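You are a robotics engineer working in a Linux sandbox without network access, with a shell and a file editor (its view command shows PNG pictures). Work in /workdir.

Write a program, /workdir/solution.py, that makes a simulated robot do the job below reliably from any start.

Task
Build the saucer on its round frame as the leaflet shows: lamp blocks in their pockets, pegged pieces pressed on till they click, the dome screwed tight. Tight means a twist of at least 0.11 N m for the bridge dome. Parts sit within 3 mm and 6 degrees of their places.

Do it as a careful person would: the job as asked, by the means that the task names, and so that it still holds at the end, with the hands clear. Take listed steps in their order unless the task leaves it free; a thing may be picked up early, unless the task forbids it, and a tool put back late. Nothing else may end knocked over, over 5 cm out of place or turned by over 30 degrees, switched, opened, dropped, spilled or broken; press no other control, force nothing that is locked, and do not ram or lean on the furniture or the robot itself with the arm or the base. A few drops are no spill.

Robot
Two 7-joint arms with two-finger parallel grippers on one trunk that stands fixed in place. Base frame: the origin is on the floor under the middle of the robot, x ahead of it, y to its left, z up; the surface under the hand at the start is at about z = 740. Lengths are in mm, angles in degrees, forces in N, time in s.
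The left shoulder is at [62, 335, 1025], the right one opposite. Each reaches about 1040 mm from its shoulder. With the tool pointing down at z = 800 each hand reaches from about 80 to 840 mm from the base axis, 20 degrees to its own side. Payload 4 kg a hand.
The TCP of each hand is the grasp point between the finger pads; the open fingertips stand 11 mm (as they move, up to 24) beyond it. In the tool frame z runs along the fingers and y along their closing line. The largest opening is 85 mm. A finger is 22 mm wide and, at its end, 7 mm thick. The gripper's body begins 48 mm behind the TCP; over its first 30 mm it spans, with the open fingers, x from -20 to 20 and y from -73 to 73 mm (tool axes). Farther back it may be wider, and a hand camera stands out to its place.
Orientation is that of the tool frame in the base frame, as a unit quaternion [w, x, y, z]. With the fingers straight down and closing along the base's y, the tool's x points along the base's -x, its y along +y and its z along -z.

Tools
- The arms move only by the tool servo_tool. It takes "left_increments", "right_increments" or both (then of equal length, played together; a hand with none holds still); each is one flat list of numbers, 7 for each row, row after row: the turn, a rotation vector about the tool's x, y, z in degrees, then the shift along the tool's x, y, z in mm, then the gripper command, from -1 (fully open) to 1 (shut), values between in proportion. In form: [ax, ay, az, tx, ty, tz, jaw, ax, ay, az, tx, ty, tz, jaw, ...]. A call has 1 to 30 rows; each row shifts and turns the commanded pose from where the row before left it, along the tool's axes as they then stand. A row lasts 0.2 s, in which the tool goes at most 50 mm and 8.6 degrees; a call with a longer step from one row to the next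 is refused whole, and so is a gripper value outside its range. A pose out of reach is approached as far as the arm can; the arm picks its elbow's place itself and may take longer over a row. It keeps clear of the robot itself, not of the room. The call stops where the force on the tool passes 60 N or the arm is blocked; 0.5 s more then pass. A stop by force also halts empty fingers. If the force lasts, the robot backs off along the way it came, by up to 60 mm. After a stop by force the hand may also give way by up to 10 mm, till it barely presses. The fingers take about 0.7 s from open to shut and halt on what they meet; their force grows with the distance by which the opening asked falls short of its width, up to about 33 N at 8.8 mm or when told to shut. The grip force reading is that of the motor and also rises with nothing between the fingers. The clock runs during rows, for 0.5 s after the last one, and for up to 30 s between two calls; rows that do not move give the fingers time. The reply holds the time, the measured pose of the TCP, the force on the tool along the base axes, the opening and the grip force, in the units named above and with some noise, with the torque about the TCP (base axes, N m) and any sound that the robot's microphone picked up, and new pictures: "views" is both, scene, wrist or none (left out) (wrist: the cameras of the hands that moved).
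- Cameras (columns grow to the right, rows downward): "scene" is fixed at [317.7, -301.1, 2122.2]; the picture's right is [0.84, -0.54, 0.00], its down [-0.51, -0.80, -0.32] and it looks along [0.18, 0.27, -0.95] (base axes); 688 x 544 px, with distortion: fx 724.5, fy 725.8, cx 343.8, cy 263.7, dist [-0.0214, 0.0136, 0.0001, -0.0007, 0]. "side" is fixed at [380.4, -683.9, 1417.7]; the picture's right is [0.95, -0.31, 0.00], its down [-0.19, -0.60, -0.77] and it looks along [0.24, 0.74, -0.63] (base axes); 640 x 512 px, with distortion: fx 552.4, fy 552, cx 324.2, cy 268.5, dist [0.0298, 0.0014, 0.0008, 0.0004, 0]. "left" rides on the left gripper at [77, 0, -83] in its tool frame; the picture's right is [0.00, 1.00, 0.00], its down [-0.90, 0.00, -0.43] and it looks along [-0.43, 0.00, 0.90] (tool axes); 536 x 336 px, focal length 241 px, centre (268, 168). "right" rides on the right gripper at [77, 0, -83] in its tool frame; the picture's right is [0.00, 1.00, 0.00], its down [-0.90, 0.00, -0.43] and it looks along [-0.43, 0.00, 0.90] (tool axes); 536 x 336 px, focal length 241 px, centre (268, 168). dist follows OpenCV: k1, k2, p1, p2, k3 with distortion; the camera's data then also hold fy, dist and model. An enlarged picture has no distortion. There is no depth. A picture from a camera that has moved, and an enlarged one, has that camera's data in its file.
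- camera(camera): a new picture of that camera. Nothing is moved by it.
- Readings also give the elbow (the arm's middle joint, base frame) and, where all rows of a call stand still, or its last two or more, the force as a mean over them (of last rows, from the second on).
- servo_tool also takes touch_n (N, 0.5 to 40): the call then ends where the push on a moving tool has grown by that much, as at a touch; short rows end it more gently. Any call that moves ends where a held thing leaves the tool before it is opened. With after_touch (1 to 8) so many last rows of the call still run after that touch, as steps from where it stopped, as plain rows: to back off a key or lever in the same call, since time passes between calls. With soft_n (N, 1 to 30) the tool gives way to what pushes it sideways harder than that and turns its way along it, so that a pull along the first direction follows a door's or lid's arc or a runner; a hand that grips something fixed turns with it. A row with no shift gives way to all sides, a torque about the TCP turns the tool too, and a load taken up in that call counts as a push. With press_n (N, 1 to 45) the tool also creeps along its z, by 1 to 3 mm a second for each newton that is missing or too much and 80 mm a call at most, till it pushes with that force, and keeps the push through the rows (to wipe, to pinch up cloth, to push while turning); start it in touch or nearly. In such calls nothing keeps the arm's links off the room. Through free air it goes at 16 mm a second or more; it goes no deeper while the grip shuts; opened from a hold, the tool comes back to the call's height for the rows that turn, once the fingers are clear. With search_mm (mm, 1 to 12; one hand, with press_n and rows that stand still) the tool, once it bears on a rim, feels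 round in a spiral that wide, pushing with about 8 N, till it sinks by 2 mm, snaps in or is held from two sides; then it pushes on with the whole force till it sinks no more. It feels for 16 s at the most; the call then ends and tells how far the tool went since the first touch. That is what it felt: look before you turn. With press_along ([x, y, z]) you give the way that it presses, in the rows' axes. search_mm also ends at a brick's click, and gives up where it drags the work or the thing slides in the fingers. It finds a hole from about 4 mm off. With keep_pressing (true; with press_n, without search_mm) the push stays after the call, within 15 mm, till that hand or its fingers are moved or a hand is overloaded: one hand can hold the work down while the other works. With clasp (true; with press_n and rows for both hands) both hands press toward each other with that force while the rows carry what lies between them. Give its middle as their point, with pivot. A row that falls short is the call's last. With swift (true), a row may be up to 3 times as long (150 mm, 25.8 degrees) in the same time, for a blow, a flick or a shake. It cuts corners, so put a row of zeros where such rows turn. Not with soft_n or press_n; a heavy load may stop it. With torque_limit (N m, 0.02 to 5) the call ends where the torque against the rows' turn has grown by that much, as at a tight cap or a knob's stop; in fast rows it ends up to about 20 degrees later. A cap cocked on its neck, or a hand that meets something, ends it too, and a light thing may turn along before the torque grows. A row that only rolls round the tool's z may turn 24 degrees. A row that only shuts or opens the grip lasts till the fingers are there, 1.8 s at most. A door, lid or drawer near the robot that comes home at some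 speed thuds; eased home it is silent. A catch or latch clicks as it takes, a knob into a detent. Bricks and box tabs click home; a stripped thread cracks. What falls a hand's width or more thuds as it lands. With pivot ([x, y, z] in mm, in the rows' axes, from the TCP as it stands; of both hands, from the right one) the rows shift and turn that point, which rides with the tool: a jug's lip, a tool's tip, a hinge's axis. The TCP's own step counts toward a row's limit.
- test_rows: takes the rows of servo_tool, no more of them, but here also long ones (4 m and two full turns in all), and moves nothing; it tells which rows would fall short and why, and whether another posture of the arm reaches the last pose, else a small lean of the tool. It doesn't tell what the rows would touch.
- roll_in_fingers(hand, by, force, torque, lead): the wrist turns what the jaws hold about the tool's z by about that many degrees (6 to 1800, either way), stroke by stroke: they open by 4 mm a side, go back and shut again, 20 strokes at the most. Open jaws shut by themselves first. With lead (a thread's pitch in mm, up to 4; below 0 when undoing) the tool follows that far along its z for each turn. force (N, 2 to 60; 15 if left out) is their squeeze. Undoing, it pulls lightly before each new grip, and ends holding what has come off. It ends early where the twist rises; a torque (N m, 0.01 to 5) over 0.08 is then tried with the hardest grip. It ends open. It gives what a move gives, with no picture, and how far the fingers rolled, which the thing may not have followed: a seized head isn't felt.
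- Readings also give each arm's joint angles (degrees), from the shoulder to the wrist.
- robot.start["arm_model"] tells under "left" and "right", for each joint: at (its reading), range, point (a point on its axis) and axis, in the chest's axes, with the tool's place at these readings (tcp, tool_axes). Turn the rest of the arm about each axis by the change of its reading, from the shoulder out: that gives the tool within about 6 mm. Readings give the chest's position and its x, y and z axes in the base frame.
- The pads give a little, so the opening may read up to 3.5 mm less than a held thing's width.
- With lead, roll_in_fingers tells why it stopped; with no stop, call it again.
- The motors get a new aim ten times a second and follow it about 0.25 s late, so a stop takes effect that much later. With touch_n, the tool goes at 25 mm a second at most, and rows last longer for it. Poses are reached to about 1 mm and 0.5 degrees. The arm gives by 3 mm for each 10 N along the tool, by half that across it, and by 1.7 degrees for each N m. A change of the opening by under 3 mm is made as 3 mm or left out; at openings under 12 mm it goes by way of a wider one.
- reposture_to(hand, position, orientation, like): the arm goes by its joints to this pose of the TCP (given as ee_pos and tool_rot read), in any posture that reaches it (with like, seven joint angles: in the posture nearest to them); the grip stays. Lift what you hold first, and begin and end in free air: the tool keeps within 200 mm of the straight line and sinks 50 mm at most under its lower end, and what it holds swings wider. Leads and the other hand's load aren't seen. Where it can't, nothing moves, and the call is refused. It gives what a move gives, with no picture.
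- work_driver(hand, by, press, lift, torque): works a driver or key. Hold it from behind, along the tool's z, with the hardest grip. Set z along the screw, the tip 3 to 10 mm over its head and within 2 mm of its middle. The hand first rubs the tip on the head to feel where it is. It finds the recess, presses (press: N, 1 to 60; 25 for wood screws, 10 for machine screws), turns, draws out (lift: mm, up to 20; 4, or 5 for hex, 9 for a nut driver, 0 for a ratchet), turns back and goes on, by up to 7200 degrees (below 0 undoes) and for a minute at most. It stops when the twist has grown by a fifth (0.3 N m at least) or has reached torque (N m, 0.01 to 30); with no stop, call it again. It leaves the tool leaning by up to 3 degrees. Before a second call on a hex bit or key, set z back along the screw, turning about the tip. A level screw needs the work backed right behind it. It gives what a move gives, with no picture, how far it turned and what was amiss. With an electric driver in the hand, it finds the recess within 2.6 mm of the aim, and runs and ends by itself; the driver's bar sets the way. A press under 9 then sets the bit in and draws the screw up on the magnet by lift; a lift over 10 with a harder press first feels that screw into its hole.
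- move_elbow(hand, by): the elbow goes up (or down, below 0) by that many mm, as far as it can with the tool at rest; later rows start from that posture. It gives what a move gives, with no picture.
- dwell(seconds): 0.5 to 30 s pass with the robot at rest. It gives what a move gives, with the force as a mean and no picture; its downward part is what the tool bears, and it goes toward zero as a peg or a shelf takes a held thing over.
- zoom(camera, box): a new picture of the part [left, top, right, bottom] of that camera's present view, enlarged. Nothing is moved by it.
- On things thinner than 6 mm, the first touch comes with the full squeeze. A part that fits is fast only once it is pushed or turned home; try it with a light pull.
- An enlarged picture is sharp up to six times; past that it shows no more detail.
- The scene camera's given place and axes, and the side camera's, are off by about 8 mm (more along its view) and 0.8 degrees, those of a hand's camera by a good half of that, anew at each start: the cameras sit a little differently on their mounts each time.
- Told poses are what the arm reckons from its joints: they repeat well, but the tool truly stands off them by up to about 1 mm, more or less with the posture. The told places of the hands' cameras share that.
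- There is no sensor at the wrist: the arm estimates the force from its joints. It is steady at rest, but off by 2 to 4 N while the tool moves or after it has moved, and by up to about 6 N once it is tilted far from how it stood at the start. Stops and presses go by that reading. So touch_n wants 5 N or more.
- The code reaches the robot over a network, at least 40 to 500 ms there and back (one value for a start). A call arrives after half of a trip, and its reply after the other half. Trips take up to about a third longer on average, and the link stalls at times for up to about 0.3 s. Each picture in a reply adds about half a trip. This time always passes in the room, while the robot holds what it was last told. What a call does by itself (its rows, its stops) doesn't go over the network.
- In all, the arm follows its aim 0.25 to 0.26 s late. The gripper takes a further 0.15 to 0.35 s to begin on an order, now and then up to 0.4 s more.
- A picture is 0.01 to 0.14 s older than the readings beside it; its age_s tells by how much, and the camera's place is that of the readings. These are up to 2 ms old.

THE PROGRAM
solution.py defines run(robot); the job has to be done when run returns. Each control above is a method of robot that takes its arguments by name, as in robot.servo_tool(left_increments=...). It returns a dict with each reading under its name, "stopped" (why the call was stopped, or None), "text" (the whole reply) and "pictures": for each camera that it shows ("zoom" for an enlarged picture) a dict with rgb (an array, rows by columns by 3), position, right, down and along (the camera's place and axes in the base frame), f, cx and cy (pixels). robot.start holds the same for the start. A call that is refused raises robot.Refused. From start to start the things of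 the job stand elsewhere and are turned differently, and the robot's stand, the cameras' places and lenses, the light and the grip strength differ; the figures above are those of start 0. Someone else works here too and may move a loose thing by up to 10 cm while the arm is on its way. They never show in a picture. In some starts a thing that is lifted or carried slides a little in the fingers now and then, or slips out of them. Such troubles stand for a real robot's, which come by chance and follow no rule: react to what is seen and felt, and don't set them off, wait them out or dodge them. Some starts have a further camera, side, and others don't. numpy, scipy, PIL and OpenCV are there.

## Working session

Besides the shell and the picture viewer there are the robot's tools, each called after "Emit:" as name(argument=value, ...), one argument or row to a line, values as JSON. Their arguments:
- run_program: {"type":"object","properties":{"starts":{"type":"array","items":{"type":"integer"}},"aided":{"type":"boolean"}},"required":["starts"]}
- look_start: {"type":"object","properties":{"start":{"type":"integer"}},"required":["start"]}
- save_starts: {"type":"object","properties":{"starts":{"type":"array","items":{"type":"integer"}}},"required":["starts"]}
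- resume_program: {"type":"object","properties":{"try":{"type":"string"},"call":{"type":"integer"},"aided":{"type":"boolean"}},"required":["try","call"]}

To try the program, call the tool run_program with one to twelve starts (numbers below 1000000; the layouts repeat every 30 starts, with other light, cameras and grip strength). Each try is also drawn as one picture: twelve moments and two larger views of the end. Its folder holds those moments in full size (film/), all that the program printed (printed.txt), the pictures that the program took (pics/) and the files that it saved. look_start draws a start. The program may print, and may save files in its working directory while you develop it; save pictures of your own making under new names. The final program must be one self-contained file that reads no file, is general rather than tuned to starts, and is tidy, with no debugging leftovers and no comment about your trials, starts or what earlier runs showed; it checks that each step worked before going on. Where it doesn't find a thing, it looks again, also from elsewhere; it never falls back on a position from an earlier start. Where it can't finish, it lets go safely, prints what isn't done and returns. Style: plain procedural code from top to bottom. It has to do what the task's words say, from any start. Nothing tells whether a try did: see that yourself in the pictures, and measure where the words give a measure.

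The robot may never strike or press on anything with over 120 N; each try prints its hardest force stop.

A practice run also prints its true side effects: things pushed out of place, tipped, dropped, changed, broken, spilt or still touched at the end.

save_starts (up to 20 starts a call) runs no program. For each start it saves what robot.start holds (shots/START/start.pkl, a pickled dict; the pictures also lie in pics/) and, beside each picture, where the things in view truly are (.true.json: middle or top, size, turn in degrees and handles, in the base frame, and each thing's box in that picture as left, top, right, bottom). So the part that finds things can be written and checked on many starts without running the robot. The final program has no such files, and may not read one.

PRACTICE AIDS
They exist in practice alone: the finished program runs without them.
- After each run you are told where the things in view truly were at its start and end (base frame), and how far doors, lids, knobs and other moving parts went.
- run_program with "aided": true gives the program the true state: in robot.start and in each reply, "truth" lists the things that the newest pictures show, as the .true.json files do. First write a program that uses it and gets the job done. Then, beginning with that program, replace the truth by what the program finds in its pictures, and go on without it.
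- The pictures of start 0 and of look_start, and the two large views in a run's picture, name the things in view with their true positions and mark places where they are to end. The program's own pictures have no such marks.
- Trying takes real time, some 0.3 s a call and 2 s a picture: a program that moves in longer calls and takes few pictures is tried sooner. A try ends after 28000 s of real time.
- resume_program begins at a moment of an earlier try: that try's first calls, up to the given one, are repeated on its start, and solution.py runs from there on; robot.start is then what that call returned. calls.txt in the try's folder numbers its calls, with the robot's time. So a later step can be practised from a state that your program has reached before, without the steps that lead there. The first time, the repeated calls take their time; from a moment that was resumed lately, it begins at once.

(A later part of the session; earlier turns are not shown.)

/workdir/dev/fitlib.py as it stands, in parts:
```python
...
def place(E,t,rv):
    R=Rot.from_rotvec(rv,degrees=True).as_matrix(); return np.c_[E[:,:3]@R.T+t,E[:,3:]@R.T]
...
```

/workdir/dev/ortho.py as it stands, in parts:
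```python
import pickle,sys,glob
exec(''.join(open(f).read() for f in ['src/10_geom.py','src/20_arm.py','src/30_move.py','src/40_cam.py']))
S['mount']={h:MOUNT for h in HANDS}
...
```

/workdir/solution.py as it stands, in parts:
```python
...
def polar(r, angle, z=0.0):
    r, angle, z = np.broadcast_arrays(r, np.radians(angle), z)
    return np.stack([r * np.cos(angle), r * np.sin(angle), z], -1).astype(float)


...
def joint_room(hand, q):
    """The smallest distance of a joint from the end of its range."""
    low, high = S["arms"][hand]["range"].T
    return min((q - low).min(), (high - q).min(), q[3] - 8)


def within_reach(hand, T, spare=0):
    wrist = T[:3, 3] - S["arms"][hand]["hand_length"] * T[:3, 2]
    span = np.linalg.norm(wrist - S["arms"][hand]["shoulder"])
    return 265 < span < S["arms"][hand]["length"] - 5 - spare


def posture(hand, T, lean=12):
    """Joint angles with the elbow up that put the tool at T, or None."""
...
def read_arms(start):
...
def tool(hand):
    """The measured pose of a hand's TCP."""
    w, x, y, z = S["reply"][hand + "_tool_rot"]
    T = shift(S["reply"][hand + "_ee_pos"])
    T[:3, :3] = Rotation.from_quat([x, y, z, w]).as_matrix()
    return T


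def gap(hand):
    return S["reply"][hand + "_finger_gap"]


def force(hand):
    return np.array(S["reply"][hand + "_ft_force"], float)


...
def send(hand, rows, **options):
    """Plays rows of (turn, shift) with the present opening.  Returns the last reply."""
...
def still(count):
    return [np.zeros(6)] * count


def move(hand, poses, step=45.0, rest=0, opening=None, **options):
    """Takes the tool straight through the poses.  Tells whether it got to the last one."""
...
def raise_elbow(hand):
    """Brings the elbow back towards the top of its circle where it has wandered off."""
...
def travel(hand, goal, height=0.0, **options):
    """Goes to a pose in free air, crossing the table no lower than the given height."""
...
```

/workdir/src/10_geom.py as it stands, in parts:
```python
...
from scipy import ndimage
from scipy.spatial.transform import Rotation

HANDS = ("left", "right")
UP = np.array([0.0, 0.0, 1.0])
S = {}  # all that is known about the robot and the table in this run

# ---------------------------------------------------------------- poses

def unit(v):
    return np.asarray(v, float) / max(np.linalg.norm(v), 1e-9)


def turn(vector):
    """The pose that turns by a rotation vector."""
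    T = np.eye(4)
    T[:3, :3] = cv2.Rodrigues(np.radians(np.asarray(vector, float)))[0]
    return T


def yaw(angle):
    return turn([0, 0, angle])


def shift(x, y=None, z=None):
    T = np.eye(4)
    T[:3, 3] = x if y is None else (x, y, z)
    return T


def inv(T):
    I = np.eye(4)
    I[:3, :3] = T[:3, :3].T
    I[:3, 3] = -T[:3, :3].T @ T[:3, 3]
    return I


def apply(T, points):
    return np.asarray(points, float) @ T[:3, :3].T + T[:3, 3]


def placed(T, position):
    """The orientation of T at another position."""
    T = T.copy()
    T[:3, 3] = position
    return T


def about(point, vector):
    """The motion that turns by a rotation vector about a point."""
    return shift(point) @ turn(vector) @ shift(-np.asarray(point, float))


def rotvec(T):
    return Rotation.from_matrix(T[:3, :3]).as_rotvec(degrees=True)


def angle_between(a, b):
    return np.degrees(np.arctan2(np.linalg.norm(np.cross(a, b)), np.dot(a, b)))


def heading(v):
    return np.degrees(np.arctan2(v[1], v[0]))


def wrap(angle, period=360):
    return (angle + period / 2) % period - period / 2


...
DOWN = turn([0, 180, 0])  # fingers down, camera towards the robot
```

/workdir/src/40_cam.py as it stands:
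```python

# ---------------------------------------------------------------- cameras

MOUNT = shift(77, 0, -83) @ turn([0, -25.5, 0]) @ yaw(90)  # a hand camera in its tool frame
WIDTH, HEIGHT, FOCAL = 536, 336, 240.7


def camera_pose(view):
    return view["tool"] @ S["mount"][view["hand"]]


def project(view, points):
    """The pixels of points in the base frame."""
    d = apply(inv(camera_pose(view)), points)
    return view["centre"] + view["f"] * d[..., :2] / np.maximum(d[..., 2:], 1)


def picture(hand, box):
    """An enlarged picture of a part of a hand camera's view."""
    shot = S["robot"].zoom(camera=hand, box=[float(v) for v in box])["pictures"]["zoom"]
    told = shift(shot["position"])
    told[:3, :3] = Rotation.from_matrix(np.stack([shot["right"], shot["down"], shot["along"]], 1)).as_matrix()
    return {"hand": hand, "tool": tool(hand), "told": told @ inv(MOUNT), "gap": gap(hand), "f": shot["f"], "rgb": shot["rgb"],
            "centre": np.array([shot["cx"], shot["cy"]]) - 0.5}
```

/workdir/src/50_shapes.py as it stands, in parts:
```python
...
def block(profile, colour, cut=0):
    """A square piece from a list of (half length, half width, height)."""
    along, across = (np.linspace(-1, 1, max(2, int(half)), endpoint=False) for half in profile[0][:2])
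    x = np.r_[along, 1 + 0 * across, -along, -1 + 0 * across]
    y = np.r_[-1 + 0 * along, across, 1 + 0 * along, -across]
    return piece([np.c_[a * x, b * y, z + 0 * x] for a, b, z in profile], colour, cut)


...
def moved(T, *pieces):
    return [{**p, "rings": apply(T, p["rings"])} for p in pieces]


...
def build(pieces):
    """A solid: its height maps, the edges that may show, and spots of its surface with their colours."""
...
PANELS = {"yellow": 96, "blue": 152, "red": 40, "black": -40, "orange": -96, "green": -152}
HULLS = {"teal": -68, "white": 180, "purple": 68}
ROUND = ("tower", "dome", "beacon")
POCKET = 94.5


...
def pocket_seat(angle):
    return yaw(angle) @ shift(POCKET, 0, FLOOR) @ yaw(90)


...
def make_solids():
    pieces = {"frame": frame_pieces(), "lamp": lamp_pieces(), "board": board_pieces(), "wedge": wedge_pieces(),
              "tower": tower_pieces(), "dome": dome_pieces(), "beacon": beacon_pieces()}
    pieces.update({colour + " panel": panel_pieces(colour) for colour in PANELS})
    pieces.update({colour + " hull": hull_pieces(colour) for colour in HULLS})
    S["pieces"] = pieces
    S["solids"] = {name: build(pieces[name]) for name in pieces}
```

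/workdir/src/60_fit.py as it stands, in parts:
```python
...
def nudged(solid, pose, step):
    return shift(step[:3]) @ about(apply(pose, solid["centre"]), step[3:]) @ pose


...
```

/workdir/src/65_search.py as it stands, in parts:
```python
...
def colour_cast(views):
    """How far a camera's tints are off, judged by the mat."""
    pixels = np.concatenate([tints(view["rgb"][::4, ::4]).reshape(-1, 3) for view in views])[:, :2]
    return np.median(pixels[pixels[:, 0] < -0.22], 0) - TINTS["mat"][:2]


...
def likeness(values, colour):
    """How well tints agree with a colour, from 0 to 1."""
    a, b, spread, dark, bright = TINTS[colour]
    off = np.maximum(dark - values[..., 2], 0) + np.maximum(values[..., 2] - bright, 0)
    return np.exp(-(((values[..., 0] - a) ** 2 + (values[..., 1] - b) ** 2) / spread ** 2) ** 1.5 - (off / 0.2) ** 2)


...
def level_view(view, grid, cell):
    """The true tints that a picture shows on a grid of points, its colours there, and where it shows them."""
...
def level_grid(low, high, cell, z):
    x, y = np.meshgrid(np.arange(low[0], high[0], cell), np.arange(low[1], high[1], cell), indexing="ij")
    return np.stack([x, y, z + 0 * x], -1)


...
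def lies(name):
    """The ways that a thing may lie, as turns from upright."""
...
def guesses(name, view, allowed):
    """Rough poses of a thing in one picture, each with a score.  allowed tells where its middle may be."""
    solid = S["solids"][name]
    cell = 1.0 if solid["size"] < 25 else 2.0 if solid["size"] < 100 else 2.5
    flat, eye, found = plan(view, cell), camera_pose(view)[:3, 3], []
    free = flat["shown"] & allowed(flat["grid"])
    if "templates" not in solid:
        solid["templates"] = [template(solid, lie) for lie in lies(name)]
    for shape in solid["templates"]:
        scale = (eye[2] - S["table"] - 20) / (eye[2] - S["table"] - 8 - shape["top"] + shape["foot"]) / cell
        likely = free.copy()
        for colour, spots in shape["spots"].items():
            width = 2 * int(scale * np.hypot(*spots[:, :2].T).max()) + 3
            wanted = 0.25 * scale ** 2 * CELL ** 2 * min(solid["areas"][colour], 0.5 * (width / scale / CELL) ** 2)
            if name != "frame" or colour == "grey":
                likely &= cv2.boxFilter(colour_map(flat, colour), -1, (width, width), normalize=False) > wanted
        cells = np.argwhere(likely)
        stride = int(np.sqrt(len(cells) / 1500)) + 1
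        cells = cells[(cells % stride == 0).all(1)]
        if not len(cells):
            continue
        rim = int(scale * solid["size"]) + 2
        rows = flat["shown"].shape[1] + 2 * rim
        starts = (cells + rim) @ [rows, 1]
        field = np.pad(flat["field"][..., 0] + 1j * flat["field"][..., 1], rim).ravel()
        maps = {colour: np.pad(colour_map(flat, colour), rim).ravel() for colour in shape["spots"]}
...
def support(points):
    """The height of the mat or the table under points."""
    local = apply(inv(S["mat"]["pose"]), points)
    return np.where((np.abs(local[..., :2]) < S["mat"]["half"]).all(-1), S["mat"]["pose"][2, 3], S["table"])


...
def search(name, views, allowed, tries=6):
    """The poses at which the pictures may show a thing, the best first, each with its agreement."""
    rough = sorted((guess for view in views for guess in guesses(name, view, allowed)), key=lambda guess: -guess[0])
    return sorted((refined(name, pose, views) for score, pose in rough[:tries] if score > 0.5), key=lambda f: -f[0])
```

View /workdir/v/a.png

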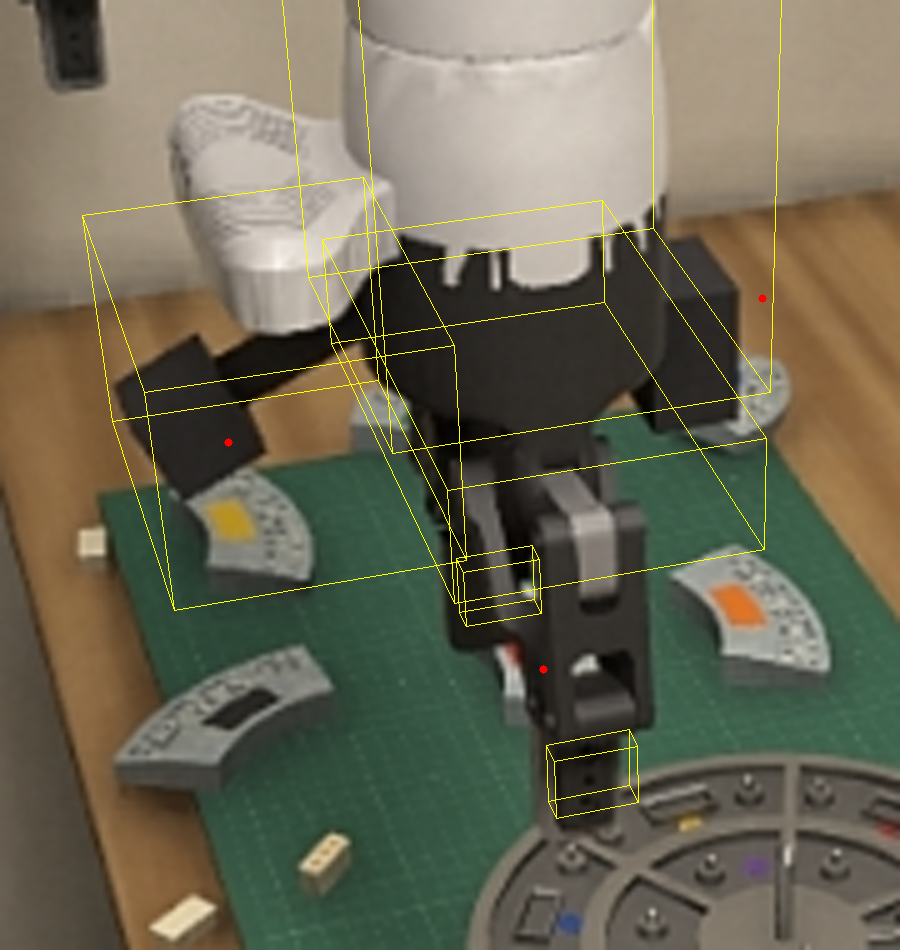

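```bash
cd /workdir; cat > src/55_gripper.py <<'E'


# ---------------------------------------------------------------- the gripper's shape

def fingertip(opening):
    """How far the fingertips stand beyond the TCP."""
    return np.sqrt(57.5 ** 2 - (opening / 2 - 5.7) ** 2) - 33


def gripper_boxes(opening):
    """The hand as boxes (lowest corner, highest corner) in the tool frame, from the fingertips upwards."""
    tip, pad = fingertip(opening), opening / 2
    finger = [[[-11, pad, tip - 20], [11, pad + 7.5, tip]],
              [[-13.5, pad, tip - 38], [13.5, pad + 15, tip - 20]],
              [[-19, 0, -78], [19, pad + 33, tip - 38]]]
    boxes = [[[a[0], min(s * a[1], s * b[1]), a[2]], [b[0], max(s * a[1], s * b[1]), b[2]]]
             for a, b in finger for s in (1, -1)]
    body = [[[-20, -68, -105], [20, 68, -70]], [[-58, -42, -125], [42, 42, -72]], [[-46, -46, -330], [46, 46, -125]]]
    cameras = [[[35, -16, -125], [104, 16, -74]], [[30, -48, -190], [82, 48, -125]]]
    return np.array(boxes + body + cameras, float)
E
python - <<'E'
s=open('src/65_search.py').read()
s=s.replace('''    free = flat["shown"] & allowed(flat["grid"])
''','').replace('likely = free.copy()','likely = flat["shown"].copy()').replace('''        cells = np.argwhere(likely)
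''','''        cells = np.argwhere(likely)[allowed(flat["grid"][likely])]
''')
s=s.replace('''    local = apply(inv(S["mat"]["pose"]), points)
    return np.where((np.abs(local[..., :2]) < S["mat"]["half"]).all(-1), S["mat"]["pose"][2, 3], S["table"])
''','''    return S["table"] + MAT * on_mat(points)
''')
open('src/65_search.py','w').write(s)
s=open('src/50_shapes.py').read()
s=s.replace('''POCKET = 94.5
''','''POCKET = 94.5  # the radius at which the lamps sit
MAT = 10.0  # the mat's thickness
''')
open('src/50_shapes.py','w').write(s)
s=open('src/10_geom.py').read()
s=s.replace('from scipy.spatial.transform','from scipy.spatial import cKDTree\nfrom scipy.spatial.transform')
open('src/10_geom.py','w').write(s)
s=open('src/40_cam.py').read()
s=s[:s.index('def picture(')]+'''def picture(hand, box):
    """An enlarged picture of a part of a hand camera's view."""
    shot = S["robot"].zoom(camera=hand, box=[float(v) for v in box])["pictures"]["zoom"]
    told = shift(shot["position"])
    told[:3, :3] = Rotation.from_matrix(np.stack([shot["right"], shot["down"], shot["along"]], 1)).as_matrix()
    return {"hand": hand, "tool": told @ inv(MOUNT), "read": tool(hand), "gap": gap(hand), "rgb": shot["rgb"],
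            "f": shot["f"], "centre": np.array([shot["cx"], shot["cy"]]) - 0.5}


def picture_of(hand, points, margin):
    """A picture that takes in some points and a margin around them, as far as the camera's view allows."""
    size = np.array([WIDTH, HEIGHT])
    whole = {"hand": hand, "tool": tool(hand), "f": FOCAL, "centre": size / 2}
    pixels = project(whole, points)
    spare = margin * FOCAL / np.linalg.norm(np.mean(points, 0) - camera_pose(whole)[:3, 3])
    low, high = np.clip(pixels.min(0) - spare, 0, size), np.clip(pixels.max(0) + spare, 0, size)
    extent = size * np.clip(((high - low) / size).max(), 0.17, 1)
    corner = np.clip((low + high - extent) / 2, 0, size - extent)
    return picture(hand, np.round([*corner, *(corner + extent)]))


def looking(point, distance, facing, lean=25.5):
    """The tool pose whose camera has a point a little above the middle of its view.

    With the usual lean the camera looks straight down; facing is the tool's yaw.
    """
    T = yaw(facing) @ turn([0, lean, 0]) @ DOWN
    sight = (T @ MOUNT)[:3, :3] @ unit([0, -0.12, 1])
    return placed(T @ MOUNT, point - distance * sight) @ inv(MOUNT)


def leaned_into_reach(hand, T, point, most=45):
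    """A tool pose tipped about a point towards the shoulder, or away from it, until the arm gets there."""
    axis = unit(np.cross(UP, S["arms"][hand]["shoulder"] - T[:3, 3]))
    for angle in sorted(range(-most, most + 1, 3), key=abs):
        tipped = about(point, angle * axis) @ T
        if within_reach(hand, tipped, 12):
            return tipped
    return T
'''
open('src/40_cam.py','w').write(s)
E
cat > src/70_survey.py <<'E'


# ---------------------------------------------------------------- the table

def mosaic(views, z):
    """The tints of the whole table on a level grid, each from the picture that looks steepest on it."""
    grid = level_grid((200, -680), (1000, 680), 2.0, z)
    values, nearest = np.full(grid.shape, 9, np.float32), np.full(grid.shape[:2], np.inf)
    for view in views:
        seen, _, shown = level_view(view, grid, 2.0)
        off = np.where(shown, np.linalg.norm(grid - camera_pose(view)[:3, 3], axis=2), np.inf)
        values[off < nearest] = seen[off < nearest]
        nearest = np.minimum(off, nearest)
    return grid, values


def large_patches(mask, cells):
    labels = ndimage.label(mask)[0]
    return mask & (np.bincount(labels.ravel()) > cells)[labels]


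def find_mat(views):
    grid, values = mosaic(views, S["table"] + MAT)
    green = large_patches(ndimage.binary_opening(likeness(values, "mat") > 0.4, iterations=2), 1500)
    if not green.any():
        raise Failed("the mat was not found")
    centre, size, angle = cv2.minAreaRect(grid[green][:, :2].astype(np.float32))
    if abs(wrap(angle, 180)) > 45:
        size, angle = size[::-1], angle + 90
    S["mat"] = {"pose": shift(*centre, S["table"] + MAT) @ yaw(wrap(angle, 180)), "half": np.array(size) / 2 + 1}


def on_mat(points, margin=0.0):
    return (np.abs(apply(inv(S["mat"]["pose"]), points)[..., :2]) < S["mat"]["half"] + margin).all(-1)


def find_leaflet(views):
    """Finds the foot of the leaflet behind the mat.  Keeps points on its face, which leans back."""
    grid, values = mosaic(views, S["table"])
    beyond = apply(inv(S["mat"]["pose"]), grid)[..., 0] > S["mat"]["half"][0] + 20
    paper = ndimage.binary_closing(beyond & (likeness(values, "cream") > 0.3), iterations=2)
    paper = large_patches(ndimage.binary_opening(paper), 900)
    columns = np.nonzero(paper.any(0))[0]
    S["leaflet"] = np.zeros((0, 3))
    if len(columns) < 40:
        return
    foot = grid[paper.argmax(0)[columns], columns]
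    lines = [(foot[i], unit(foot[i + len(foot) // 4] - foot[i])) for i in range(0, 3 * len(foot) // 4, 4)]
    near = max((np.abs(np.cross(foot - at, along)[:, 2]) < 4 for at, along in lines), key=np.sum)
    middle = foot[near].mean(0)
    along = np.linalg.svd(foot[near] - middle)[2][0]
    along *= np.sign(along[1])
    back = turn(25 * along)[:3, :3] @ UP
    half = max(np.abs((foot[near] - middle) @ along).max(), 420 - np.ptp(foot[near] @ along) / 2)
    a, b = np.meshgrid(np.arange(-half, half, 8), np.arange(0, 300, 8))
    S["leaflet"] = middle + a.reshape(-1, 1) * along + b.reshape(-1, 1) * back


def park(hand):
    side = 1 if hand == "left" else -1
    travel(hand, placed(yaw(180) @ DOWN, [340, side * 400, S["table"] + 250]), S["table"] + 150)
    raise_elbow(hand)


def overview(hand):
    """Pictures of a hand's half of the table from high above."""
    side, views = 1 if hand == "left" else -1, []
    for x, lean in ((680, 25.5), (440, 25.5), (400, 0)):
        camera = placed(yaw(180) @ turn([0, lean, 0]) @ DOWN @ MOUNT, [x, side * 230, S["table"] + 400])
        travel(hand, camera @ inv(MOUNT), rest=3)
        views += [picture(hand, box) for box in ([0, 10, 290, 192], [246, 10, 536, 192])]
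    park(hand)
    return views


def calibrate(hand):
    """Finds how a hand's camera sits on its mount, from pictures of the frame taken from several sides."""
    solid, rows, misses = S["solids"]["frame"], [], []
    shoulder = S["arms"][hand]["shoulder"]
    aim = S["frame"][:3, 3] + 35 * unit((shoulder - S["frame"][:3, 3]) * [1, 1, 0])
    for facing, lean, roll, far in ((180, 25.5, 0, 250), (180, -5, 0, 215), (100, 0, 0, 215), (100, 30, 0, 235),
                                    (180, 10, 22, 225), (180, 10, -22, 225), (260, 30, 0, 235), (260, 0, 0, 215)):
        travel(hand, leaned_into_reach(hand, about(aim, [roll, 0, 0]) @ looking(aim, far, facing, lean), aim), rest=3)
        view = picture_of(hand, [aim], 85)
        pose, met, information = fit(solid, S["frame"], [view], (7, 5, 3, 2, 1, 0.5), (10, 10, 10, 1, 1, 2))
        S["debug"].append(("calib", view, pose, met))
        if met < 0.45:
            continue
        camera = camera_pose(view)
        lever = np.radians(np.cross(camera[:3, :3].T, apply(pose, solid["centre"]) - camera[:3, 3]).T)
        J = np.block([[camera[:3, :3], lever, -np.eye(3), np.zeros((3, 3))],
                      [np.zeros((3, 3)), camera[:3, :3], np.zeros((3, 3)), -np.eye(3)]])
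        noise = np.linalg.inv(information) + np.diag([0.2, 0.2, 0.2, 0.05, 0.05, 0.05]) ** 2
        weigh = np.linalg.cholesky(np.linalg.inv(noise)).T
        rows.append(weigh @ J)
        misses.append(weigh @ np.r_[apply(S["frame"], solid["centre"]) - apply(pose, solid["centre"]),
                                    rotvec(S["frame"] @ inv(pose))])
    if len(rows) < 4:
        raise Failed("the frame could not be measured")
    prior = np.diag(1 / np.array([5, 5, 5, 0.5, 0.5, 0.5, 20, 20, 3, 0.1, 0.1, 5]))
    step = np.linalg.lstsq(np.concatenate(rows + [prior]), np.concatenate(misses + [np.zeros(12)]), rcond=None)[0]
    print(hand, len(rows), np.round(step, 2), np.round(np.concatenate(rows) @ step - np.concatenate(misses), 1).std())
    S["mount"][hand] = S["mount"][hand] @ shift(step[:3]) @ turn(step[3:6])
    S["frame"] = nudged(solid, S["frame"], step[6:])
    park(hand)


def vacant(ignored=()):
    """A test for points of the work area where no known thing lies."""
    known = [apply(thing["pose"], S["solids"][thing["name"]]["points"][::3]) for thing in S["loose"]
             if not any(thing is other for other in ignored)]
    tree = cKDTree(np.concatenate(known + [S["leaflet"], np.zeros((1, 3))])[:, :2])
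    return lambda points: on_mat(points, 130) & (tree.query(points[:, :2], distance_upper_bound=6)[0] > 5)


def find_parts(views, names):
    """Adds the things of these names that the pictures show beside the frame to the list of loose things."""
    for name in dict.fromkeys(names):
        wanted = names.count(name)
        for _ in range(wanted):
            free = vacant()
            found = search(name, views, lambda p: free(p) & (np.hypot(*(p - S["frame"][:3, 3])[:, :2].T) > 120))
            S["debug"].append(("found", name, found))
            if not found or found[0][0] < 0.55:
                break
            S["loose"].append({"name": name, "pose": found[0][1]})


def survey():
    views = overview("left") + overview("right")
    S["debug"].append(("survey", [dict(v) for v in views]))
    S["cast"] = {hand: colour_cast([view for view in views if view["hand"] == hand]) for hand in HANDS}
    find_mat(views)
    found = search("frame", views, lambda points: on_mat(points, -60), tries=3)
    if not found or found[0][0] < 0.35:
        raise Failed("the frame was not found")
    x, y, _ = found[0][1][:3, 3]
    S["frame"] = shift(x, y, S["table"] + MAT) @ yaw(heading(found[0][1][:3, 0]))
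    for hand in HANDS:
        calibrate(hand)
    S["table"] = S["frame"][2, 3] - MAT
    for view in views:
        view.pop("plans", None)
    find_mat(views)
    find_leaflet(views)
    find_parts(views, KIT)
E
python - <<'E'
s=open('/workdir/src/50_shapes.py').read()
s=s.replace('''ROUND = (''','''KIT = ([colour + " panel" for colour in PANELS if colour != "black"] + ["teal hull", "purple hull", "black panel", "white hull"]
       + ["tower", "board", "dome", "beacon"] + ["lamp"] * 6 + ["wedge"])  # the most distinct things first
ROUND = (''')
open('/workdir/src/50_shapes.py','w').write(s)
s=open('/workdir/src/10_geom.py').read()
s=s.replace('''

# ---------------------------------------------------------------- poses''','''

class Failed(Exception):
    """A step that did not work."""


# ---------------------------------------------------------------- poses''')
open('/workdir/src/10_geom.py','w').write(s)
E
cat > dev/main_a.py <<'E'

import pickle, time
def strip(x):
    if isinstance(x, dict): return {k: strip(v) for k, v in x.items() if k not in ("levels", "plans", "cast") or "rgb" not in x}
    if isinstance(x, (list, tuple)): return type(x)(strip(v) for v in x)
    return x
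def save():
    pickle.dump(strip({k: v for k, v in S.items() if k not in ("robot", "solids", "pieces", "reply")}), open('state.pkl', 'wb'))
def begin(robot):
    S.update(robot=robot, reply=dict(robot.start), table=740.0, debug=[], loose=[])
    read_arms(robot.start); make_solids()
    S["aim"] = {h: tool(h) for h in HANDS}; S["opening"] = {h: 85 for h in HANDS}; S["mount"] = {h: MOUNT for h in HANDS}
E
cat > dev/main_b.py <<'E'
def run(robot):
    begin(robot)
    t=time.process_time()
    try:
        survey()
        print('cpu', time.process_time()-t, 'robot time', S['reply']['time'])
        for th in S['loose']: print(th['name'], np.round(apply(th['pose'], S['solids'][th['name']]['centre']),1), round(heading(th['pose'][:3,0])), round(angle_between(th['pose'][:3,2],UP)))
    finally: save()
E
cat src/*.py dev/main_a.py dev/main_b.py > solution.py; python -c "import ast;ast.parse(open('solution.py').read())"
```

```text
(no output)
```

Emit:
run_program(
  starts=[18],
)

```text
start 18: the program ran to its end; ended at 106 s after 54 calls; force stops 0; side effects: none; picture: runs/010_start18/film.png
truly, at the start (base frame, mm): window lamp block middle [356.0, 65.0, 756.0], turned 0.0 degrees; window lamp block middle [376.0, 23.0, 756.0], turned 131.0 degrees; window lamp block middle [333.0, 26.0, 756.0], turned 26.0 degrees; window lamp block middle [319.0, -70.0, 752.0], turned 19.0 degrees; window lamp block middle [361.0, -26.0, 756.0], turned -157.0 degrees; window lamp block middle [319.0, -126.0, 752.0], turned -38.0 degrees; bridge tower middle [545.0, -390.0, 768.0], turned -90.0 degrees; red hatch deck panel middle [488.0, 174.0, 757.0], turned -126.0 degrees; yellow hatch deck panel middle [347.0, 321.0, 757.0], turned -156.0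 degrees; blue hatch deck panel middle [672.0, 326.0, 754.0], turned 75.0 degrees; green hatch deck panel middle [486.0, 318.0, 757.0], turned 64.0 degrees; orange hatch deck panel middle [634.0, 185.0, 757.0], turned 18.0 degrees; black hatch deck panel middle [390.0, 170.0, 757.0], turned -53.0 degrees; purple band hull piece middle [610.0, -236.0, 764.0], turned -156.0 degrees; white band hull piece middle [317.0, -378.0, 761.0], turned -85.0 degrees; teal band hull piece middle [404.0, -242.0, 764.0], turned 156.0 degrees
truly, at the end (base frame, mm): window lamp block middle [356.0, 65.0, 756.0], turned 0.0 degrees; window lamp block middle [376.0, 23.0, 756.0], turned 131.0 degrees; window lamp block middle [333.0, 26.0, 756.0], turned 26.0 degrees; window lamp block middle [319.0, -70.0, 752.0], turned 19.0 degrees; window lamp block middle [361.0, -26.0, 756.0], turned -157.0 degrees; window lamp block middle [319.0, -126.0, 752.0], turned -38.0 degrees; bridge tower middle [545.0, -390.0, 768.0], turned -90.0 degrees; red hatch deck panel middle [488.0, 174.0, 757.0], turned -126.0 degrees; yellow hatch deck panel middle [347.0, 321.0, 757.0], turned -156.0 degrees; blue hatch deck panel middle [672.0, 326.0, 754.0], turned 75.0 degrees; green hatch deck panel middle [486.0, 318.0, 757.0], turned 64.0 degrees; orange hatch deck panel middle [634.0, 185.0, 757.0], turned 18.0 degrees; black hatch deck panel middle [390.0, 170.0, 757.0], turned -53.0 degrees; purple band hull piece middle [610.0, -236.0, 764.0], turned -156.0 degrees; white band hull piece middle [317.0, -378.0, 761.0], turned -85.0 degrees; teal band hull piece middle [404.0, -242.0, 764.0], turned 156.0 degrees
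left 8 [-0.23  5.91  2.57  0.11  0.28  0.29 -1.96 -2.65  0.28  0.04  0.02 -0.5 ] 0.5151692008996224
right 8 [-0.27  1.03  7.09  0.16 -0.02  0.28  0.47 -0.16 -0.94 -0.   -0.03  0.12] 0.5223976507944457
cpu 20.688638252999997 robot time 105.6
yellow panel [350.6 322.9 755.7] 30 5
blue panel [675.6 331.  753.3] -43 7
red panel [486.2 173.6 756.6] 5 2
orange panel [637.2 187.2 756.2] 11 1
green panel [486.3 313.2 757.3] 2 3
teal hull [ 399.7 -241.4  765. ] 177 1
purple hull [ 612.9 -235.4  764. ] 2 0
black panel [387.8 173.1 758.7] -3 3
white hull [ 314.6 -378.8  756.9] -173 16
tower [ 544.5 -389.3  768.4] 0 0
board [ 462.5 -389.   758.8] 0 1
dome [ 609.1 -387.1  756.9] 0 1
beacon [ 677.1 -322.9  745.9] 0 1
lamp [360.9 -25.1 755.5] 22 180
lamp [355.7  65.6 756.2] 180 0
lamp [376.   22.5 757.4] -49 180
lamp [332.6  29.2 752.9] 26 1
lamp [ 318.3 -126.4  746.7] -33 175
lamp [ 437.6 -533.3  745.7] -1 172
```

```bash
cd /workdir; cat > src/75_plan.py <<'E'


# ---------------------------------------------------------------- planning a grip

def kind(name):
    return name.split()[-1]


def grip(point, closing, width, tilt, depth, cost, offset=0.0):
    """A grip in a thing's own frame: the fingers come from above, tipped about their closing line, and
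    end that much beyond the point."""
    pose = shift(point) @ yaw(closing - 90) @ turn([0, tilt, 0]) @ DOWN @ shift(offset, 0, depth - fingertip(width))
    return {"pose": pose, "width": width, "cost": cost}


def seating_grips(name):
    """The grips with which a thing can be put in its place."""
    round_about = range(0, 180, 15)
    places = {  # (lowest point for the fingertips, closing line, width, cost)
        "lamp": [((0, 0, 6), 90, 9, 0)],
        "board": [((0, 0, 12), 90, 16, 0)],
        "panel": [(polar(94.1, a, 2), a, 45.8, abs(a) / 2) for a in (0, -7, 7, -14, 14)],
        "hull": [(polar(48.4, a, 16.5), a, 45.2, abs(a) / 3) for a in (0, -12, 12, -24, 24)],
        "wedge": [((88, 0, 25.5), 90, 26, 0)],
        "tower": [((0, 0, 26), a, 54, 0) for a in round_about],
        "dome": [((0, 0, 2), a, 33, 0) for a in round_about],
        "beacon": [((0, 0, 3), a, 13.6, 0) for a in round_about]}[kind(name)]
    tilts = [0] if name == "dome" else [0, -5, 5, -10, 10, -15, 15, -20, 20]
    return [grip(point + 8 * abs(np.sin(np.radians(tilt))) * UP, closing + flip, width, tilt, 0, cost + abs(tilt))
            for point, closing, width, cost in places for flip in (0, 180) for tilt in tilts]


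def obstacles(ignored=None):
    """Points on all that stands on the table, except for one loose thing."""
    things = [apply(thing["pose"], S["solids"][thing["name"]]["points"][::2]) for thing in S["loose"] if thing is not ignored]
    rim = block([(*S["mat"]["half"], 0)], "mat")["rings"][0]
    return np.concatenate(things + [apply(S["frame"], S["solids"]["frame"]["points"][::2]),
                                    apply(S["mat"]["pose"], rim), S["leaflet"]])


def clearance(T, opening, points):
    """The least distance of the hand from some points."""
    local = apply(inv(T), points)
    local = local[(np.abs(local[:, :2]) < 120).all(1) & (local[:, 2] < 45)]
    least = 20.0
    for low, high in gripper_boxes(opening):
        outside = np.maximum(np.maximum(low - local, local - high), 0)
        least = min(least, np.sqrt((outside ** 2).sum(1).min(initial=400)))
    return least


def headroom(T, opening):
    """The height of the hand above the mat or the table, with some to spare for all but the fingertips."""
    boxes = gripper_boxes(opening)
    corners = apply(T, np.stack([boxes[:, corner, [0, 1, 2]] for corner in np.ndindex(2, 2, 2)], 1))
    heights = (corners[..., 2] - support(corners)).min(1)
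    return min(heights[:2].min(), heights[2:].min() - 5)


def reaches(hand, T, rise=50):
    return within_reach(hand, T, 6) and within_reach(hand, shift(0, 0, rise) @ T)


def comfortable(hand, T):
    q = posture(hand, T)
    return q is not None and joint_room(hand, q) > 6


def opening_for(thing, way, points):
    """The opening with which the fingers can come down around a thing, or None."""
    T = thing["pose"] @ way["pose"]
    own = apply(thing["pose"], S["solids"][thing["name"]]["points"])
    for spare in (16, 9):
        opening = min(way["width"] + spare, 85)
        if min(headroom(T, opening), headroom(T, way["width"])) > 1 and clearance(T, opening, own) > 2:
            if min(clearance(T, opening, points), clearance(T, way["width"], points)) > spare / 6:
                return opening
    return None


def best_way(thing, grips, goals, hands=HANDS):
    """The cheapest way to take a thing to one of some poses, each given as (pose, cost), or None."""
    points, options, openings = obstacles(thing), [], {}
    for number, way in enumerate(grips):
        pick = thing["pose"] @ way["pose"]
        able = [hand for hand in hands if reaches(hand, pick)] if pick[2, 2] < -0.25 else []
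        for goal, cost in goals if able else []:
            put = goal @ way["pose"]
            for hand in able if put[2, 2] < -0.25 else []:
                if reaches(hand, put):
                    far = sum(np.linalg.norm(T[:3, 3] - S["arms"][hand]["shoulder"]) for T in (pick, put))
                    options.append((way["cost"] + cost + far / 100 + (pick[0, 0] < 0) + (put[0, 0] < 0), number, hand, goal))
    for cost, number, hand, goal in sorted(options, key=lambda option: option[0]):
        way = grips[number]
        if number not in openings:
            openings[number] = opening_for(thing, way, points)
        put = goal @ way["pose"]
        if openings[number] and headroom(put, way["width"]) > 1 and clearance(put, way["width"] + 6, points) > 0.7:
            if comfortable(hand, thing["pose"] @ way["pose"]) and comfortable(hand, put):
                return {**way, "hand": hand, "opening": openings[number], "goal": goal, "cost": cost}
    return None
E
cat > src/80_handle.py <<'E'


# ---------------------------------------------------------------- taking and carrying

def note(*a):
    print("   ", *[np.round(x, 2).tolist() if isinstance(x, (np.ndarray, float)) else x for x in a])


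def solid_of(thing):
    return S["solids"][thing["name"]]


def middle(thing):
    return apply(thing["pose"], solid_of(thing)["centre"])


def use(hand):
    """Takes the other hand out of the way."""
    other = HANDS[hand == "left"]
    if S["busy"] == other:
        park(other)
    S["busy"] = hand


def inspect(thing, hand, facing):
    """Looks at a loose thing from two sides and brings its pose up to date.  Gives the pictures."""
    use(hand)
    solid, centre, views = solid_of(thing), middle(thing), []
    for lean in (25.5, -3):
        T = leaned_into_reach(hand, looking(centre, 175 + solid["size"] / 2, facing, lean), centre)
        travel(hand, T, S["table"] + 110, rest=3, opening=85)
        views.append(picture_of(hand, [centre], solid["size"] + 18))
    found = search(thing["name"], views, lambda points: np.hypot(*(points - centre)[:, :2].T) < 20)
    S["debug"].append(("inspect", thing["name"], views, found))
    if not found or found[0][0] < 0.55:
        raise Failed("lost " + thing["name"])
    thing["pose"] = fit(solid, found[0][1], views, (1, 0.5))[0]
    note("inspect", thing["name"], [round(float(f[0]), 2) for f in found], middle(thing), angle_between(thing["pose"][:3, 2], UP))
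    return views


def from_picture(view, goal):
    """The pose to aim at so that the tool gets to a goal worked out from the latest picture."""
    return S["aim"][view["hand"]] @ inv(view["tool"]) @ goal


def squeeze(hand, opening):
    S["opening"][hand] = opening
    return send(hand, still(3))


def take(thing, way, views):
    """Grips a loose thing and lifts it.  Keeps its pose in the hand."""
    hand, solid = way["hand"], solid_of(thing)
    travel(hand, thing["pose"] @ way["pose"] @ shift(0, 0, -45), S["table"] + 100, rest=3, opening=way["opening"])
    view = picture_of(hand, apply(thing["pose"], solid["points"]), 10)
    pose, met, _ = fit(solid, thing["pose"], [view], (3, 2, 1, 0.5), (2, 2, 0.7, 1, 1, 3))
    S["debug"].append(("pregrasp", thing["name"], view, pose))
    note("pregrasp", hand, way["cost"], way["opening"], met, apply(pose, solid["centre"]) - middle(thing))
    thing["pose"] = pose
    goal = from_picture(view, pose @ way["pose"])
    ok = move(hand, [goal @ shift(0, 0, -30)]) and move(hand, [goal], step=10, rest=2, touch_n=7)
    note("down", ok, S["reply"]["stopped"], force(hand))
    squeeze(hand, 0)
    note("gap", gap(hand), way["width"], S["reply"][hand + "_grip_force"], force(hand))
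    S["loose"] = [other for other in S["loose"] if other is not thing]
    thing["held"] = inv(way["pose"])
    move(hand, [shift(0, 0, 35) @ S["aim"][hand]], step=15, rest=2)
    view = picture_of(hand, apply(tool(hand) @ thing["held"], solid["points"]), 8)
    met = see_held(thing, view, (3, 2, 1, 0.5))
    S["debug"].append(("lifted", thing["name"], view, thing["held"]))
    note("lifted", gap(hand), met, apply(thing["held"], solid["centre"]) - apply(inv(way["pose"]), solid["centre"]),
         rotvec(thing["held"] @ way["pose"]))


def see_held(thing, view, reaches):
    pose, met, _ = fit(solid_of(thing), view["tool"] @ thing["held"], [view], reaches, (1.5, 1.5, 1, 2, 2, 2))
    thing["held"] = inv(view["tool"]) @ pose
    return met


def carry(thing, hand, goal):
    """Takes a held thing to a pose, just high enough to pass over what lies between."""
    solid, T = solid_of(thing), goal @ inv(thing["held"])
    start, points = S["aim"][hand], obstacles()
    path = np.linspace(start[:2, 3], T[:2, 3], 40)
    near = cKDTree(path).query(points[:, :2])[0] < solid["size"] + 45
    hang = max(-apply(placed(A, 0) @ thing["held"], solid["points"])[:, 2].min() for A in (start, T))
    top = points[near & (points[:, 2] < S["table"] + 85), 2].max(initial=S["table"] + MAT)
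    return travel(hand, T, top + max(hang, 28) + 10, step=30, rest=3)


def align(thing, hand, seat, rise, rounds=3):
    """Brings a held thing to a height above its seat, seeing both in one picture.  Gives the pose to aim at for the seat."""
    solid, frame = solid_of(thing), S["solids"]["frame"]
    for number in range(rounds):
        points = np.concatenate([apply(tool(hand) @ thing["held"], solid["points"]), apply(S["frame"] @ seat, solid["points"])])
        view = picture_of(hand, points, 35 if solid["size"] < 30 else 15)
        held = see_held(thing, view, (2, 1, 0.5))
        pose = view["tool"] @ thing["held"]
        before = S["frame"]
        S["frame"], met, _ = fit(frame, S["frame"], [view], (3, 2, 1, 0.5), (2, 2, 0.7, 0.1, 0.1, 0.5), [(solid, pose)])
        target = S["frame"] @ seat
        if thing["name"] in ROUND:
            target = target @ yaw(rotvec(inv(target) @ pose)[2])
        miss = apply(pose, solid["centre"]) - apply(target, solid["centre"])
        S["debug"].append(("align", thing["name"], view, pose, S["frame"]))
        note("align", held, met, "frame", S["frame"][:3, 3] - before[:3, 3], "miss", miss, rotvec(pose @ inv(target)))
        goal = from_picture(view, target @ inv(thing["held"]))
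        if np.hypot(*miss[:2]) < 0.25 and abs(miss[2] - rise) < 1.5:
            break
        move(hand, [shift(0, 0, rise) @ goal], step=8, rest=3)
    return goal


def seat_of(name):
    """A thing's place in the frame's own axes."""
    colour = name.split()[0]
    return {"panel": yaw(PANELS.get(colour, 0)) @ shift(0, 0, DECK), "hull": yaw(HULLS.get(colour, 0)) @ shift(0, 0, DECK),
            "dome": shift(0, 0, DECK + 36.7), "beacon": shift(92, 0, DECK + 33)}.get(kind(name), shift(0, 0, DECK))
E
cat > dev/main_b.py <<'E'
def state(hand, goal, label):
    r = S["reply"]; print('  ', label, 'stopped', r["stopped"], 'off', np.round(tool(hand)[:3,3]-goal[:3,3],2), 'F', force(hand), 'gap', gap(hand), '|', r['text'].split('\n')[0][:300], [l for l in r['text'].split('\n') if 'sound' in l or 'click' in l])
def do(name, seat, rise):
    thing = min((t for t in S['loose'] if t['name'] == name), key=lambda t: abs(middle(t)[1]-60))
    print(name, S['reply']['time'])
    hand = 'left' if middle(thing)[1] > 0 else 'right'
    views = inspect(thing, hand, 180)
    if thing['pose'][2,2] < 0: thing['pose'] = thing['pose'] @ shift(0,0,12) @ turn([180,0,0])
    way = best_way(thing, seating_grips(name), [(S['frame'] @ seat, 0)], [hand])
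    take(thing, way, views)
    carry(thing, hand, shift(0, 0, rise + 12) @ way['goal'])
    goal = align(thing, hand, seat, rise)
    move(hand, [shift(0,0,-2) @ goal], step=2, rest=2, touch_n=6); state(hand, goal, 'touch'); print(S['reply']['text'])
    for n in (10, 20, 30):
        send(hand, still(5), press_n=n); state(hand, goal, 'press %d' % n)
    send(hand, still(3)); state(hand, goal, 'still')
    S['aim'][hand] = tool(hand)
    squeeze(hand, way['width'] + 6); state(hand, goal, 'open')
    g = shift(0, 0, 60) @ S['aim'][hand]
    move(hand, [g], step=15, rest=3, opening=way['width'] + 6); state(hand, g, 'up')
    squeeze(hand, 85)
    solid = S['solids'][name]
    view = picture_of(hand, apply(S['frame'] @ seat, solid['points']), 30)
    pose, met, _ = fit(solid, S['frame'] @ seat, [view], (3,2,1,.5), others=[(S['solids']['frame'], S['frame'])])
    F, met2, _ = fit(S['solids']['frame'], S['frame'], [view], (3,2,1,.5), others=[(solid, pose)])
    D = inv(F @ seat) @ pose
    note('placed', met, met2, apply(D, solid['centre']) - solid['centre'], rotvec(D))
    S['debug'].append(('placed', name, view, pose, F))
    S['pieces']['frame'] += moved(seat, *S['pieces'][name]); S['solids']['frame'] = build(S['pieces']['frame'])
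def run(robot):
    begin(robot); S['busy'] = None
    try:
        survey()
        do('lamp', pocket_seat(40), 8)
        do('board', seat_of('board'), 47)
        do('red panel', seat_of('red panel'), 10)
        do('teal hull', seat_of('teal hull'), 10)
    finally: save()
E
cat src/*.py dev/main_a.py dev/main_b.py > solution.py; python -c "import ast;ast.parse(open('solution.py').read())"
```

```text
(no output)
```

Emit:
run_program(
  starts=[18],
)

```text
start 18: the program ran to its end; ended at 326 s after 162 calls; force stops 0; side effects: none; picture: runs/011_start18/film.png
truly, at the start (base frame, mm): window lamp block middle [356.0, 65.0, 756.0], turned 0.0 degrees; window lamp block middle [376.0, 23.0, 756.0], turned 131.0 degrees; window lamp block middle [333.0, 26.0, 756.0], turned 26.0 degrees; window lamp block middle [319.0, -70.0, 752.0], turned 19.0 degrees; window lamp block middle [361.0, -26.0, 756.0], turned -157.0 degrees; window lamp block middle [319.0, -126.0, 752.0], turned -38.0 degrees; bridge tower middle [545.0, -390.0, 768.0], turned -90.0 degrees; red hatch deck panel middle [488.0, 174.0, 757.0], turned -126.0 degrees; yellow hatch deck panel middle [347.0, 321.0, 757.0], turned -156.0 degrees; blue hatch deck panel middle [672.0, 326.0, 754.0], turned 75.0 degrees; green hatch deck panel middle [486.0, 318.0, 757.0], turned 64.0 degrees; orange hatch deck panel middle [634.0, 185.0, 757.0], turned 18.0 degrees; black hatch deck panel middle [390.0, 170.0, 757.0], turned -53.0 degrees; purple band hull piece middle [610.0, -236.0, 764.0], turned -156.0 degrees; white band hull piece middle [317.0, -378.0, 761.0], turned -85.0 degrees; teal band hull piece middle [404.0, -242.0, 764.0], turned 156.0 degrees
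truly, at the end (base frame, mm): window lamp block middle [593.0, 20.0, 759.0], turned 130.0 degrees; window lamp block middle [376.0, 23.0, 756.0], turned 131.0 degrees; window lamp block middle [333.0, 26.0, 756.0], turned 26.0 degrees; window lamp block middle [319.0, -71.0, 752.0], turned 18.0 degrees; window lamp block middle [361.0, -26.0, 756.0], turned -157.0 degrees; window lamp block middle [320.0, -126.0, 752.0], turned -39.0 degrees; bridge tower middle [545.0, -390.0, 768.0], turned -90.0 degrees; red hatch deck panel middle [593.0, 23.0, 771.0], turned -89.0 degrees; yellow hatch deck panel middle [347.0, 321.0, 757.0], turned -155.0 degrees; blue hatch deck panel middle [672.0, 326.0, 754.0], turned 75.0 degrees; green hatch deck panel middle [486.0, 318.0, 757.0], turned 64.0 degrees; orange hatch deck panel middle [634.0, 185.0, 757.0], turned 18.0 degrees; black hatch deck panel middle [390.0, 170.0, 757.0], turned -53.0 degrees; purple band hull piece middle [610.0, -236.0, 764.0], turned -156.0 degrees; white band hull piece middle [317.0, -378.0, 761.0], turned -84.0 degrees; teal band hull piece middle [536.0, -78.0, 772.0], turned -90.0 degrees
   up stopped None off [ -1.   -0.1 -19.5] F [ 0.3 -0.6 -0.8] gap 52.1 | time: 271.6 []
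    placed 0.64 0.8 [1.81, -2.91, 6.02] [-1.02, 13.42, -1.96]
teal hull 273.5
    inspect teal hull [0.91, 0.9, 0.45, 0.45] [399.65, -241.47, 762.42] 0.24
    pregrasp right 11.12 61.2 0.93 [0.03, -0.51, 0.37]
    down True None [-0.9, 0.4, 1.4]
    gap 45.2 45.2 34.9 [-1.1, 0.5, 1.3]
    lifted 45.2 0.92 [0.25, 0.12, 0.37] [0.23, -0.05, -0.1]
    align 0.88 0.78 frame [0.62, -0.69, -0.57] miss [-0.99, 0.58, 22.68] [-0.18, -0.31, -0.64]
    align 0.88 0.73 frame [0.06, -0.17, -0.32] miss [-0.29, -0.12, 9.7] [0.24, -0.13, 0.39]
    align 0.88 0.73 frame [-0.17, 0.21, 0.02] miss [0.59, -0.17, 9.65] [-0.31, 0.34, -0.08]
   touch stopped stopped in row 7 (right hand): the force on the tool changed by as much as was asked; the commanded pose now lies on the row's line, as far along as the tool got off [ 0.96 -0.75  5.18] F [-1.5  0.5  2.3] gap 45.2 | time: 311.6 []
time: 311.6
left_ee_pos: [339.8, 400.2, 989.3]
left_tool_rot: [0.002, 1.0, 0.001, 0.001]
left_ft_force: [0.0, -0.8, -0.6]
left_wrist_torque: [0.12, 0.06, 0.03]
left_finger_gap: 85.1
left_grip_force: 0.0
left_joint angles: [-16.7, 1.4, -2.1, 116.4, -0.2, 62.1, 14.6]
left_elbow: [68.1, 338.1, 1445.0]
right_ee_pos: [538.4, -84.8, 802.1]
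right_tool_rot: [0.0, 0.982, 0.189, 0.003]
right_ft_force: [-1.5, 0.5, 2.3]
right_wrist_torque: [-0.15, 0.07, 0.07]
right_finger_gap: 45.2
right_grip_force: 34.4
right_joint angles: [19.0, 46.7, -13.9, 85.5, 13.4, 49.2, -15.7]
right_elbow: [349.8, -235.9, 1314.9]
right joints allow a turn about the tool's z of: [210.0, -230.0]
chest position: [0.1, -0.1, 1024.8]
chest axes: [[1.0, 0.0, 0.0], [0.0, 1.0, 0.0], [0.0, 0.0, 1.0]]
stopped in row 7 (right hand): the force on the tool changed by as much as was asked; the commanded pose now lies on the row's line, as far along as the tool got
   press 10 stopped None off [ 1.06 -0.65  3.38] F [-3.4  0.   8.5] gap 45.2 | time: 313.4 []
   press 20 stopped None off [ 1.26 -0.35 -0.12] F [-5.3 -2.2 19.7] gap 45.2 | time: 315.2 []
   press 30 stopped None off [ 1.26 -0.35 -0.22] F [-8.4 -3.9 28.5] gap 45.2 | time: 317.0 []
   still stopped None off [ 1.36 -0.35 -0.22] F [-8.3 -3.9 28.4] gap 45.2 | time: 318.4 []
   open stopped None off [ 1.36 -0.35 -0.02] F [-0.9  1.2  0.6] gap 51.3 | time: 321.2 []
   up stopped None off [ -0.5   0.3 -16. ] F [ 0.  -0.3 -1.2] gap 51.3 | time: 323.6 []
    placed 0.89 0.79 [-0.09, 0.25, 0.32] [-0.33, 0.16, 0.17]
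```

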